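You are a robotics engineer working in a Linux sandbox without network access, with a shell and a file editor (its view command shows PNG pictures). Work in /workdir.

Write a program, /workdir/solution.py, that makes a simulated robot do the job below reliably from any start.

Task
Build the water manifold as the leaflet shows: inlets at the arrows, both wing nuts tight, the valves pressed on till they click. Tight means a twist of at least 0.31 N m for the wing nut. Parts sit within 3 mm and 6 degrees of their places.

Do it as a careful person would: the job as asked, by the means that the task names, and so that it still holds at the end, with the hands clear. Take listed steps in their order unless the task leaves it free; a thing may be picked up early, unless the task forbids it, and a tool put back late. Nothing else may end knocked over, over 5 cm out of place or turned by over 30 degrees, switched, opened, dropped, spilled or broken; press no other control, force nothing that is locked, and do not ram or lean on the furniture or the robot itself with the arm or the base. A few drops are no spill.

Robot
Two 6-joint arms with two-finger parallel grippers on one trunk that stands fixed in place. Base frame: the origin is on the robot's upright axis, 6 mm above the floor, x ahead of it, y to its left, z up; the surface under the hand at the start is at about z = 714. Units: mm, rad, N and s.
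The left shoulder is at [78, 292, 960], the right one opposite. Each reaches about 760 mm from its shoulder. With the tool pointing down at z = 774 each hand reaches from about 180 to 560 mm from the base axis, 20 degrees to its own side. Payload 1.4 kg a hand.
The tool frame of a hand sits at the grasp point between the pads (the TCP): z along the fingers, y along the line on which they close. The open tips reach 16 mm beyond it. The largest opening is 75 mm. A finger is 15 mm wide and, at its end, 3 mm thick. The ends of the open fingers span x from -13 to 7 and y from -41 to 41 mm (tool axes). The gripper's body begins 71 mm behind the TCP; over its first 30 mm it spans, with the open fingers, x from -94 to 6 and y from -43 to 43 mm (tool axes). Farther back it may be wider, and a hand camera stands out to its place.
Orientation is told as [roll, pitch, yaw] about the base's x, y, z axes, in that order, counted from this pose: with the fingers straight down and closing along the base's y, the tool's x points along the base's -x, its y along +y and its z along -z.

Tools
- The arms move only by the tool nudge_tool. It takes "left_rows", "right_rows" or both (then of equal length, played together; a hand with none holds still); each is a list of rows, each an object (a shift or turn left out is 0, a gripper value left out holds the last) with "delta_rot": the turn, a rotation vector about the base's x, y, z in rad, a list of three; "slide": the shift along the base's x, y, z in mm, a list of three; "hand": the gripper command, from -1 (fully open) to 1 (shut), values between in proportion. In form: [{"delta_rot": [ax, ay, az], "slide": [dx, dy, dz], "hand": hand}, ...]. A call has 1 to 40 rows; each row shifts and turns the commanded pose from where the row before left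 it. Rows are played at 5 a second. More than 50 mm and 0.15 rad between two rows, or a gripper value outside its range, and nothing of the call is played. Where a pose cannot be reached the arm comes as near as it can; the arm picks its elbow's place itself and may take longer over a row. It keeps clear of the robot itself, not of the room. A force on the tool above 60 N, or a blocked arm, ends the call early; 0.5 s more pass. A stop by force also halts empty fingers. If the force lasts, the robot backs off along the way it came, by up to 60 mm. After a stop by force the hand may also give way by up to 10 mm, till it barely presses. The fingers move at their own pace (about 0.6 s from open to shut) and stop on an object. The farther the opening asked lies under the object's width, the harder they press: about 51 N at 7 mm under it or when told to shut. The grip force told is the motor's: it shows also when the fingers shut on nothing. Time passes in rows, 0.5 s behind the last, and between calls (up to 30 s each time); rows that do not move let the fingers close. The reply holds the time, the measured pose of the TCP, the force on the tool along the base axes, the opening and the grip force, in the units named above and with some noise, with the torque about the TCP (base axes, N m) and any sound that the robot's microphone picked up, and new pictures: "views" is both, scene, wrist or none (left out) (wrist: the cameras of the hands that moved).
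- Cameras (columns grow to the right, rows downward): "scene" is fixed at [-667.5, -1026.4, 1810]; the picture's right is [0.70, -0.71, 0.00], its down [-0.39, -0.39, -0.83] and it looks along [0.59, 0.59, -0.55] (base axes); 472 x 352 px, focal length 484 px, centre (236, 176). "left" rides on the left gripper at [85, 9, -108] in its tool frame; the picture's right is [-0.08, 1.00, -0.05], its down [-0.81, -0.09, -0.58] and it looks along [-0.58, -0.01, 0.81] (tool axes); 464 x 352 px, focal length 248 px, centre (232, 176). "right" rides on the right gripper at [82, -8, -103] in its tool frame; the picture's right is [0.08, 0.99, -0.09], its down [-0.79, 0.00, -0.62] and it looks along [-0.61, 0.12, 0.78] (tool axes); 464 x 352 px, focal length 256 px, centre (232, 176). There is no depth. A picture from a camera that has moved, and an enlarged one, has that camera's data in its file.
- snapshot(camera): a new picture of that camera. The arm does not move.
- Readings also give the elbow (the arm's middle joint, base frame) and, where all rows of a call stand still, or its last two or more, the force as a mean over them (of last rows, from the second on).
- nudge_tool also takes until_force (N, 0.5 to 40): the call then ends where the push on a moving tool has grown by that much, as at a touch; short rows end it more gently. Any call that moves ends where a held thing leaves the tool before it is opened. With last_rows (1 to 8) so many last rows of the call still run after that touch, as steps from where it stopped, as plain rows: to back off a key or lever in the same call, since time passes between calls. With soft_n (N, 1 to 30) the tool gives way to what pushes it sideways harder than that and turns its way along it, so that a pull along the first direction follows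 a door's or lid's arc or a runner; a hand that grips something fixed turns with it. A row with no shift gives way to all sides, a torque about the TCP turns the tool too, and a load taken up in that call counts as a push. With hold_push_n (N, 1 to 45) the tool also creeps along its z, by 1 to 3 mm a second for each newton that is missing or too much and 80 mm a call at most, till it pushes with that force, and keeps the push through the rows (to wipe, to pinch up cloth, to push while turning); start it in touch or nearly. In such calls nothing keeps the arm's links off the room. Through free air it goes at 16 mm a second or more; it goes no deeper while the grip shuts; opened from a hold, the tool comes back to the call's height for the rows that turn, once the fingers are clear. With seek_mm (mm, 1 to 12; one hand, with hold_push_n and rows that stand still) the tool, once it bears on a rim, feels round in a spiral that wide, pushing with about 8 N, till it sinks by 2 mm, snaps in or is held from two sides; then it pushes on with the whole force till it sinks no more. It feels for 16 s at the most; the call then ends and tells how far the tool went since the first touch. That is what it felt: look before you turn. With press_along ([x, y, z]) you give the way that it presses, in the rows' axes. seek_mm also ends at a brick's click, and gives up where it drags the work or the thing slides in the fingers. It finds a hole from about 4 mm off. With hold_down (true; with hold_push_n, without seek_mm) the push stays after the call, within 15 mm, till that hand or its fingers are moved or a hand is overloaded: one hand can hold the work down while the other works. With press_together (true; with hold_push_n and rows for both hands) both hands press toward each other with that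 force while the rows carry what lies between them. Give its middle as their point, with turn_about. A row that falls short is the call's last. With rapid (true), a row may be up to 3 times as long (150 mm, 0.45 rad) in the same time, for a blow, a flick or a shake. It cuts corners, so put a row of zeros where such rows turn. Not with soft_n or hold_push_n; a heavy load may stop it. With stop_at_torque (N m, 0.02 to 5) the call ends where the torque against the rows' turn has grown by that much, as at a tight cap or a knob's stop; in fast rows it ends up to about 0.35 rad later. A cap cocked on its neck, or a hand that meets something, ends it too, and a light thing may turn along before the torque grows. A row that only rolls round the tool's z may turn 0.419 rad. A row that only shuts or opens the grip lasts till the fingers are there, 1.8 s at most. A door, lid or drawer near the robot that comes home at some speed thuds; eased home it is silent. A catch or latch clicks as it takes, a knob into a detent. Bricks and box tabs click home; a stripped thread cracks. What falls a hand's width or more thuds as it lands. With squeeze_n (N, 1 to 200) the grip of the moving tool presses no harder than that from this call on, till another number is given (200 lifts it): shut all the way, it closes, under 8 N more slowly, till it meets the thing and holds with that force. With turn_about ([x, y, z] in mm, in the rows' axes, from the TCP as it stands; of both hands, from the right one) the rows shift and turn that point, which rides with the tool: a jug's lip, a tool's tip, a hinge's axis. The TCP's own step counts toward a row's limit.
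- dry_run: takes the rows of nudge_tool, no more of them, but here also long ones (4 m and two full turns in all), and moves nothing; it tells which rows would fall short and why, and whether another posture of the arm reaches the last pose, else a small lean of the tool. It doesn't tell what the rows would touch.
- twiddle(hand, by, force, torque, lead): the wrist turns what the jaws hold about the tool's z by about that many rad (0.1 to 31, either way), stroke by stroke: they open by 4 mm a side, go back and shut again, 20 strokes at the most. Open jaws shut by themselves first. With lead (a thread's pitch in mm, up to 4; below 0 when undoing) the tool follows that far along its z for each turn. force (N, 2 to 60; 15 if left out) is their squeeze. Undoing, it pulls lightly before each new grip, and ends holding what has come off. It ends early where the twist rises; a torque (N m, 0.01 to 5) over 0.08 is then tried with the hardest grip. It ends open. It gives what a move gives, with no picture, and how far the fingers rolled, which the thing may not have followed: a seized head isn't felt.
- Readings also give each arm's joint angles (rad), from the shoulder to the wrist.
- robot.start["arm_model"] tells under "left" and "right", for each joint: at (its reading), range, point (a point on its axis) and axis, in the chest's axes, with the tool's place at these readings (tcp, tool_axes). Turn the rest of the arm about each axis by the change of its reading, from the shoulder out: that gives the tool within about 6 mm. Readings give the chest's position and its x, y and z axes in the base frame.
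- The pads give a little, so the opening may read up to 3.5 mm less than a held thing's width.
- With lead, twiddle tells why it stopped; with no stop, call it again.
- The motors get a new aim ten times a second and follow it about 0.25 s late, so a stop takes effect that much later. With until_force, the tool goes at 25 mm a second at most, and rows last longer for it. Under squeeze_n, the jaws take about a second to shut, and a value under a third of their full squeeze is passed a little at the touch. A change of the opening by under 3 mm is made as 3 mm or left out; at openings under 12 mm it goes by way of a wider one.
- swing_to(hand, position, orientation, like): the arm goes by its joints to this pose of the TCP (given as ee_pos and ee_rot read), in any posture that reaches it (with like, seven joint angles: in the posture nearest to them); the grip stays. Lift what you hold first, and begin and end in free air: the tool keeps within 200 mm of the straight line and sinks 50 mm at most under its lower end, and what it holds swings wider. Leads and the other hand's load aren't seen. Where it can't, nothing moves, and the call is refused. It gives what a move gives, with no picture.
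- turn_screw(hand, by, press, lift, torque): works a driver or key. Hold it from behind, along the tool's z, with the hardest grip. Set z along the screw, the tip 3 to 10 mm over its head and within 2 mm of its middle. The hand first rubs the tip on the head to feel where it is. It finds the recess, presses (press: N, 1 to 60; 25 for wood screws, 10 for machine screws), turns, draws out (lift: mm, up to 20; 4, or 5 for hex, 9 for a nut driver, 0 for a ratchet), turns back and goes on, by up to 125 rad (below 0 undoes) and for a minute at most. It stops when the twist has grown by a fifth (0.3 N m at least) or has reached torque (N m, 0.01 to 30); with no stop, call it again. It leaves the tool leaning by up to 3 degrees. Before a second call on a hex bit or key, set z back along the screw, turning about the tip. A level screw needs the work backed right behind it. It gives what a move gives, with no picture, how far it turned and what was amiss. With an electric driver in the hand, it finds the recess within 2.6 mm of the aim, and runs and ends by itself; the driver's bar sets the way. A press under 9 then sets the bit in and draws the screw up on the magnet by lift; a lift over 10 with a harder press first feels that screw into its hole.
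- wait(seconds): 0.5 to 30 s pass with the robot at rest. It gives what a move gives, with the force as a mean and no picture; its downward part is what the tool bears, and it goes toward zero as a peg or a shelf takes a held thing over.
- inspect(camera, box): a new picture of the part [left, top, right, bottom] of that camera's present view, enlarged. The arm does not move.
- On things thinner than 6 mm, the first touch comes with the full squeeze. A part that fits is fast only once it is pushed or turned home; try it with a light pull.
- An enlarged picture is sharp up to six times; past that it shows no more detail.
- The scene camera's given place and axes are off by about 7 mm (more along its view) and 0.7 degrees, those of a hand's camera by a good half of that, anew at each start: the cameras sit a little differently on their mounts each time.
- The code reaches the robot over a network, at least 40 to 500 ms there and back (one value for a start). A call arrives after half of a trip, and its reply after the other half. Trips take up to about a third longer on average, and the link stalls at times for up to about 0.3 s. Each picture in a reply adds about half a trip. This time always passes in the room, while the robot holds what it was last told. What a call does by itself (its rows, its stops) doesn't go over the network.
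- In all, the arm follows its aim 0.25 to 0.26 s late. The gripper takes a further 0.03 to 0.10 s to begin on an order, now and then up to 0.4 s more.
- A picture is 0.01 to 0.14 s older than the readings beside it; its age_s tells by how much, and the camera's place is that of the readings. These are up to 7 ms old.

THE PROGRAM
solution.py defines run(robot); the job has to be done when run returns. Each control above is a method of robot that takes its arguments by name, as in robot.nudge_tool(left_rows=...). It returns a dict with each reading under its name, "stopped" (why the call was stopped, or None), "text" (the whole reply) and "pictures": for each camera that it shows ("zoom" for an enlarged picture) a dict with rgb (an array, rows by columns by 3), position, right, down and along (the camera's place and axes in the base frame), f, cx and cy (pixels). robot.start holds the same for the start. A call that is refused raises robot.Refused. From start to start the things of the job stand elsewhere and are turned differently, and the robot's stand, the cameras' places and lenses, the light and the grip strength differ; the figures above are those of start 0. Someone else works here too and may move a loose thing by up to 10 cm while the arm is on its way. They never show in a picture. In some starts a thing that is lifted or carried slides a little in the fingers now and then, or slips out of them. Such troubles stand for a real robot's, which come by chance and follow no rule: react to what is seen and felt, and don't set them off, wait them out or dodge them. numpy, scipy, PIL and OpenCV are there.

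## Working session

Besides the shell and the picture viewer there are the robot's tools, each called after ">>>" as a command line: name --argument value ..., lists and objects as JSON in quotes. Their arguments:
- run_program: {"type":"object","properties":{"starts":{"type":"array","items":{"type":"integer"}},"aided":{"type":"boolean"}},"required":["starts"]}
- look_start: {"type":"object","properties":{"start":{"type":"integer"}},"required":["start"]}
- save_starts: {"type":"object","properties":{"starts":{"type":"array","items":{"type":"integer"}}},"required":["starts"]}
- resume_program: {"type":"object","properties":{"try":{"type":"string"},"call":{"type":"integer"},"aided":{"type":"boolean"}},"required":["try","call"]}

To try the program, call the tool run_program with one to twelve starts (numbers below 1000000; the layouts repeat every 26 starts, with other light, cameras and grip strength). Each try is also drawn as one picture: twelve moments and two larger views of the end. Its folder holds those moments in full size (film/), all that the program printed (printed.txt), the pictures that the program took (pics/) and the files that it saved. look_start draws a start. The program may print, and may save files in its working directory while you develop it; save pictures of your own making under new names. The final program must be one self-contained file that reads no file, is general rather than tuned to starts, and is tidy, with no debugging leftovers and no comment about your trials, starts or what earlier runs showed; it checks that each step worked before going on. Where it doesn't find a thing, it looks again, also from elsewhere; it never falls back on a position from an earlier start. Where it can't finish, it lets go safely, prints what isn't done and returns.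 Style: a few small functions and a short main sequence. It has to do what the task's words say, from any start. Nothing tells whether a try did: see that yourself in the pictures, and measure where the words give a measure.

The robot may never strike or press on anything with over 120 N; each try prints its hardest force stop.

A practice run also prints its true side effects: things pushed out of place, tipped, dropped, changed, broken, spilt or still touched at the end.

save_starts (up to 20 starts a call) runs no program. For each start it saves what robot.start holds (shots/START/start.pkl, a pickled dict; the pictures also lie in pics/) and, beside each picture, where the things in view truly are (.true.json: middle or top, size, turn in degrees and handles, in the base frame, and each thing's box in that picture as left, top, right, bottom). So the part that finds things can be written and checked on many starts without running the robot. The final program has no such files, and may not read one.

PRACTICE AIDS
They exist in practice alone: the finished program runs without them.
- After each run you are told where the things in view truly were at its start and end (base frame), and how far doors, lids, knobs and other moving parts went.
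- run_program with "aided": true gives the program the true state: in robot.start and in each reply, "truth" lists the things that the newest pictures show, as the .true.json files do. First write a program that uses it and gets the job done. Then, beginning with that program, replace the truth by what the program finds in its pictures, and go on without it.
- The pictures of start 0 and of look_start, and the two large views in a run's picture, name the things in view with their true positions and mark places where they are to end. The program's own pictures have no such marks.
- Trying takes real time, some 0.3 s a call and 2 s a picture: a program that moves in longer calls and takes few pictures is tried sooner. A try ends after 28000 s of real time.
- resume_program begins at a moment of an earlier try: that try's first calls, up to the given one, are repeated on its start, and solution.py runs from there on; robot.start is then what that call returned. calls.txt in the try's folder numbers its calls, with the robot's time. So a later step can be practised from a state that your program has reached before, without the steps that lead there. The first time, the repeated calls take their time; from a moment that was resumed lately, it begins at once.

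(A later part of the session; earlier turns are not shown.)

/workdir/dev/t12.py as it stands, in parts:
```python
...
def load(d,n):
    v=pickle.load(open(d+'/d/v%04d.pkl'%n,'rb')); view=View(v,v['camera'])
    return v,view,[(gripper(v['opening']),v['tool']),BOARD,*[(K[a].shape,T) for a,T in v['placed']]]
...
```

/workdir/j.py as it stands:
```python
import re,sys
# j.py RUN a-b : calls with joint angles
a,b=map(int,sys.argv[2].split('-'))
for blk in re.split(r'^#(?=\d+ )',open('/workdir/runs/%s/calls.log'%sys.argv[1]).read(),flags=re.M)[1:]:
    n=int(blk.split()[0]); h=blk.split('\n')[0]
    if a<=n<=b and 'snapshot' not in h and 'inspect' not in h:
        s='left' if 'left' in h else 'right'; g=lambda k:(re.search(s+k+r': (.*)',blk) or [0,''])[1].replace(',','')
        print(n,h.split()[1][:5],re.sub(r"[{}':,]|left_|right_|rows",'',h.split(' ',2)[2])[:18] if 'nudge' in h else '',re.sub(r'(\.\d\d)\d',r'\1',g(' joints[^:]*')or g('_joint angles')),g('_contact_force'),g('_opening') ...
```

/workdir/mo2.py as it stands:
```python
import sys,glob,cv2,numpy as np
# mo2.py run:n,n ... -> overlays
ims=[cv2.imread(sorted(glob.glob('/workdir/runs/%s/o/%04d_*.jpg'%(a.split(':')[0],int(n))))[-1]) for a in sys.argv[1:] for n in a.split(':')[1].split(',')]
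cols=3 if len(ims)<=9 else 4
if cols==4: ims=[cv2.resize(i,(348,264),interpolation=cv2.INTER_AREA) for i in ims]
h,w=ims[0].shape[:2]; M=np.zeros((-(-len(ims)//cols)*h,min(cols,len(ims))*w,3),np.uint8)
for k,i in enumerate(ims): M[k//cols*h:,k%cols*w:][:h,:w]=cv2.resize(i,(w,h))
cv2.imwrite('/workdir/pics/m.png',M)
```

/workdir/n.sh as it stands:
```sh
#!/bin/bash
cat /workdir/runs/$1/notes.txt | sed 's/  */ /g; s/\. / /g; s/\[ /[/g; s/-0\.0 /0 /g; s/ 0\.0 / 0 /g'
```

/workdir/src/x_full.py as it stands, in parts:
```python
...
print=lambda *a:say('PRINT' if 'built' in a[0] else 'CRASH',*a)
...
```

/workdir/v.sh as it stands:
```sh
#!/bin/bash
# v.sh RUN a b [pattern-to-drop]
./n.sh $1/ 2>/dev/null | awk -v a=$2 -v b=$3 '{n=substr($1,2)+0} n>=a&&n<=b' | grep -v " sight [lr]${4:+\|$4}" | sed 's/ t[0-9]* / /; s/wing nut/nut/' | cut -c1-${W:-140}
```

```bash
cd /workdir && sed -i 's/g(. joints\[^:\]\*.)or g(._joint angles.)/g("_joint angles")or g(" joints[^:]*")/' j.py; grep -A22 "^#981 " runs/041_start18/calls.log | cut -c1-120 | head -14; ./v.sh 041_start18 935 960 "sight failed\|plan" | tail -7;  python3 mo2.py 041_start18:956,957,973,974,989,990
```

```text
#981 nudge_tool {'right_rows': 10}
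t: 2072.3
left_ee_pos: [217.4, 381.9, 1034.6]
left_ee_rot: [-0.026, -0.339, 0.552]
left_contact_force: [0.3, -0.2, -1.8]
left_ft_torque: [-0.01, -0.06, -0.02]
left_opening: 75.0
left_gripper_force: 0.0
left_joint angles: [-0.501, -0.473, 0.0, 1.958, 1.316, 1.56, 0.047]
left_elbow: [-28.0, 252.0, 1194.8]
right_ee_pos: [502.3, -63.1, 879.9]
right_ee_rot: [-0.007, 0.237, 2.173]
right_contact_force: [1.4, 1.7, 0.2]
right_ft_torque: [-0.08, -0.01, 0.04]
#938 lower [6.4 0.6 13.9 0.5 -0.5 1.1] [4.9 2.6 -1.1]
#941 refit red valve [46.2 -42.9 99.0 -3.0 -1.9 -179.1] d [-2.2 2.2 0.8 2.6 2.7 -0.2] 0.94
#948 descend failed [3.2 -1.8 9.1 0.1 -0.1 0.8]
#951 wiggle [40.8 -38.5 71.8 -1.5 -2.1 -176.9]
#953 wiggle [43.0 -36.7 71.3 -2.1 -1.2 -176.4]
#954 lower [6.6 0.7 13.3 0.6 -0.7 1.0] [6.5 3.5 -1.3]
#957 refit red valve [44.9 -43.5 92.7 -2.3 -2.4 -179.4] d [-2.0 1.9 0.9 2.2 2.3 -0.4] 0.92
```

View /workdir/pics/m.png

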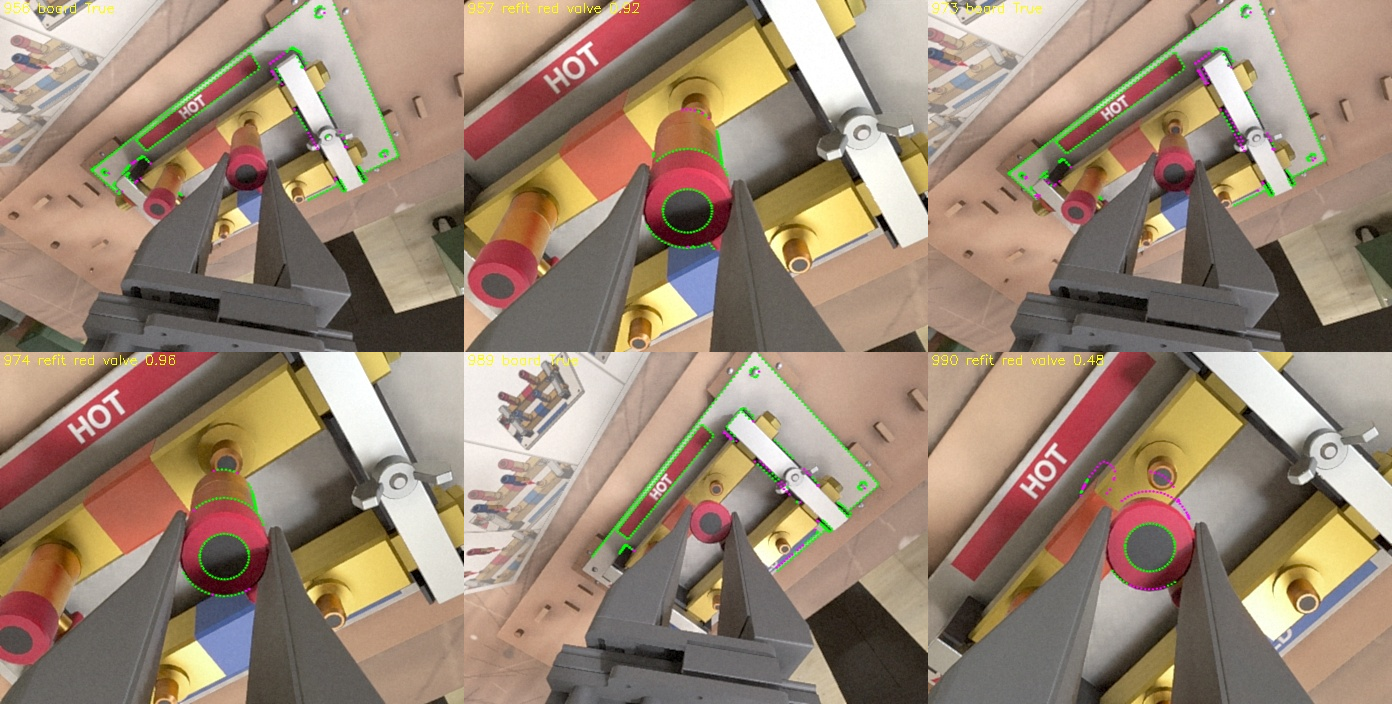

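```bash
cd /workdir && ./v.sh 041_start18 905 938 "sight failed\|plan" | tail -12;  python3 mo2.py 041_start18:$(./v.sh 041_start18 905 938 | grep refit | tail -3 | cut -d' ' -f1 | tr -d '#' | paste -sd,)
```

```text
#907 refit red valve [-159.6 69.2 -14.2 -0.2 0 -1.8] d [-2.2 0 0.7 -0.1 -0.1 -1.4] 1.00
#915 descend failed [1.2 0.6 4.5 0 -0.2 1.0]
#917 take red valve ('right', '[-0.8 0.8 60.0 179.9 0.1 136.0]', 23.8, 22.9, '[-158.2 67.6 86.8 -179.4 0.3 133.6]')
#919 refit red valve [-157.8 65.7 27.3 -1.8 1.3 -2.1] d [-1.6 -0.3 0.7 -1.0 1.2 0.2] 1.00
#919 dest [42.0 -45.0 58.5 0 0.0 180.0] -1 0.0
#923 refit red valve [45.8 -45.2 106.8 -1.7 -1.7 -178.1] d [-0.2 -0.1 0.1 0 0.3 0.4] 0.94
#923 dest [42.0 -45.0 58.5 0 0.0 180.0] -1 0.0
#926 refit red valve [46.9 -47.1 82.5 -1.1 -1.6 -178.3] d [-0.5 0.2 -0.1 0.2 0.4 0.5] 0.94
#933 descend failed [3.9 -2.0 8.7 0.1 0 0.9]
#935 wiggle [41.9 -39.3 77.4 -1.4 -2.1 -176.9]
#937 wiggle [43.3 -37.2 72.4 -1.9 -1.6 -176.0]
#938 lower [6.4 0.6 13.9 0.5 -0.5 1.1] [4.9 2.6 -1.1]
```

View /workdir/pics/m.png

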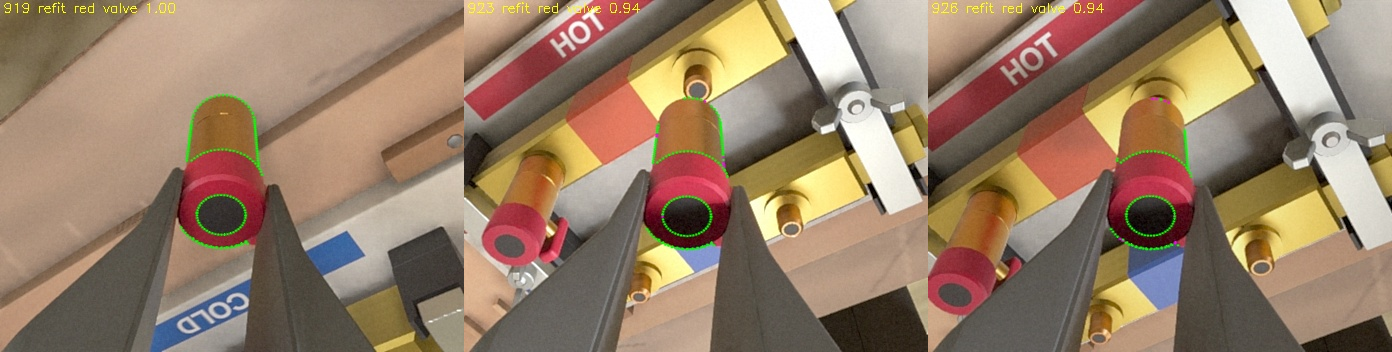

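```bash
cd /workdir && cat dev/rec.py | head -20; python3 dev/rec.py 041_start18 908-934 | cut -c1-170
```

```text
import pickle,sys,glob,numpy as np
from scipy.spatial.transform import Rotation
np.set_printoptions(precision=2,suppress=True,linewidth=200)
R=pickle.load(open(glob.glob('/workdir/runs/%s'%sys.argv[1])[0]+'/d/rec.pkl','rb')); a,b=map(int,sys.argv[2].split('-'))
for r in R:
    if a<=r['n']<=b and (len(sys.argv)<4 or sys.argv[3] in str(r['o'])):
        T=r['tool']; print(r['n'],r['side'][0],' '.join('%.1f'%x for x in np.r_[T[:3,3],Rotation.from_matrix(T[:3,:3]@np.diag([-1,1,-1])).as_euler('xyz',degrees=True)]),'j7 %.2f'%r['q'][5],'F',' '.join('%.0f'%x for x in r['F']),'Mz %.2f'%r['M'][2],'' if r['ok'] else 'STOP',*r['o'].values())
908 r -156.7 71.2 69.6 0.3 -0.2 -45.5 j7 1.60 F 0 -1 1 Mz 0.08 
909 r -159.3 69.6 44.1 -0.2 -0.3 -45.7 j7 1.60 F 0 1 2 Mz 0.04 
910 r -159.1 70.3 56.4 -0.3 -0.3 -45.7 j7 1.60 F 1 1 -2 Mz 0.03 
911 r -158.4 71.6 46.4 0.2 -0.2 -45.7 j7 1.60 F 1 -0 1 Mz 0.03 
912 r -162.8 66.6 53.7 -1.1 -0.3 -45.7 j7 1.60 F 3 3 -2 Mz 0.05 
913 r -161.0 68.5 43.6 -0.7 -0.3 -45.7 j7 1.60 F 1 -0 1 Mz -0.01 
914 r -160.5 69.7 57.0 -0.3 -0.3 -45.8 j7 1.61 F 0 -1 -2 Mz 0.06 
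915 r -159.4 71.1 46.2 -0.0 -0.2 -45.8 j7 1.61 F 0 0 1 Mz 0.02 
916 r -159.6 71.0 45.8 -0.1 -0.2 -45.8 j7 1.61 F -0 -2 3 Mz 0.09  200
917 r -158.2 67.6 86.8 -0.6 -0.3 -46.4 j7 1.61 F 0 0 -4 Mz 0.04 
921 r 48.0 -46.2 166.5 1.5 -1.5 137.4 j7 -1.91 F -2 0 -0 Mz -0.06 
924 r 49.0 -48.2 142.1 1.5 -1.2 136.7 j7 -1.89 F 8 4 -1 Mz 0.07 
927 r 48.1 -45.2 138.8 0.7 -0.0 136.2 j7 -1.87 F 7 3 -0 Mz 0.03 
928 r 47.9 -45.9 155.0 0.7 0.2 136.1 j7 -1.87 F 2 -1 -3 Mz 0.05 
929 r 48.1 -45.2 144.8 0.5 0.4 136.0 j7 -1.86 F 6 4 0 Mz 0.05 
930 r 40.9 -50.2 147.2 2.5 -0.0 136.0 j7 -1.86 F 1 -0 -4 Mz 0.04 
931 r 46.9 -46.5 143.3 0.9 0.4 135.8 j7 -1.86 F 8 3 -1 Mz 0.08 
932 r 40.0 -50.8 144.7 2.7 -0.0 135.8 j7 -1.86 F 1 0 -3 Mz 0.05 
933 r 46.2 -47.1 142.8 1.1 0.4 135.8 j7 -1.86 F 7 4 1 Mz 0.01 
934 r 48.1 -45.9 143.7 0.6 0.5 135.8 j7 -1.86 F 6 3 -1 Mz 0.07 
```

```bash
cd /workdir && cat > dev/rec2.py <<'E'
import pickle,sys,glob,numpy as np
R=pickle.load(open(glob.glob('/workdir/runs/%s'%sys.argv[1])[0]+'/d/rec.pkl','rb')); a,b=map(int,sys.argv[2].split('-'))
f=lambda v,k=1:' '.join('%.0f'%(x*k) for x in v)
for r in R:
    if a<=r['n']<=b: print(r['n'],r['side'][0],f(r['tool'][:3,3]),'| q',f(r['q'],1000),'| lag',f(r['cmd']-r['q'],1000),'| F',f(r['F']),'' if r['ok'] else 'STOP')
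E
python3 dev/rec2.py 041_start18 919-934;  python3 dev/rec2.py 041_start18 1100-1110; tail -3 runs/041_start18/printed.txt | cut -c1-300
```

```text
921 r 48 -46 167 | q 549 1004 632 1523 23 -1907 | lag 12 -27 81 -52 -11 31 | F -2 0 -0 
924 r 49 -48 142 | q 560 978 775 1399 -0 -1889 | lag 28 -70 72 -49 -34 58 | F 8 4 -1 
927 r 48 -45 139 | q 572 950 843 1337 -18 -1868 | lag 27 -68 66 -50 -34 60 | F 7 3 -0 
928 r 48 -46 155 | q 573 950 778 1402 -23 -1866 | lag 27 -70 44 -30 -31 58 | F 2 -1 -3 
929 r 48 -45 145 | q 574 944 831 1350 -24 -1862 | lag 26 -66 69 -53 -31 55 | F 6 4 0 
930 r 41 -50 147 | q 574 945 820 1400 -27 -1862 | lag 26 -66 41 -29 -30 55 | F 1 -0 -4 
931 r 47 -47 143 | q 574 943 838 1350 -26 -1859 | lag 27 -66 72 -54 -32 53 | F 8 3 -1 
932 r 40 -51 145 | q 574 943 832 1393 -27 -1860 | lag 26 -66 30 -22 -32 54 | F 1 0 -3 
933 r 46 -47 143 | q 574 943 841 1352 -27 -1861 | lag 26 -66 70 -56 -31 55 | F 7 4 1 
934 r 48 -46 144 | q 574 945 837 1345 -25 -1859 | lag 26 -68 72 -58 -34 53 | F 6 3 -1 
1101 r -68 31 114 | q 991 622 1656 770 -433 -2043 | lag -1 -1 2 -3 -1 -0 | F 0 -0 -1 STOP
1104 r 31 -36 125 | q 709 869 1148 1092 -344 -1731 | lag -24 21 -24 -5 -32 12 | F -7 -3 -1 
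1105 r 43 -46 138 | q 684 864 1110 1114 -368 -1737 | lag -6 -46 -23 10 -36 -11 | F 0 1 -3 
1106 r 43 -45 130 | q 694 865 1146 1066 -379 -1734 | lag 12 18 3 -2 -33 16 | F 1 -0 1 
1107 r 39 -44 137 | q 701 856 1131 1106 -378 -1732 | lag 8 -39 -37 21 2 16 | F -1 -0 -4 
1108 r 41 -44 131 | q 692 860 1154 1067 -372 -1730 | lag -8 24 -6 -2 -0 -4 | F -1 0 1 
1109 r 39 -46 136 | q 691 857 1135 1102 -372 -1737 | lag -8 -6 -43 26 -14 -12 | F -2 -2 -2 
1110 r 41 -44 126 | q 694 878 1141 1074 -372 -1734 | lag 1 18 6 -9 -14 -0 | F -0 0 1 
```

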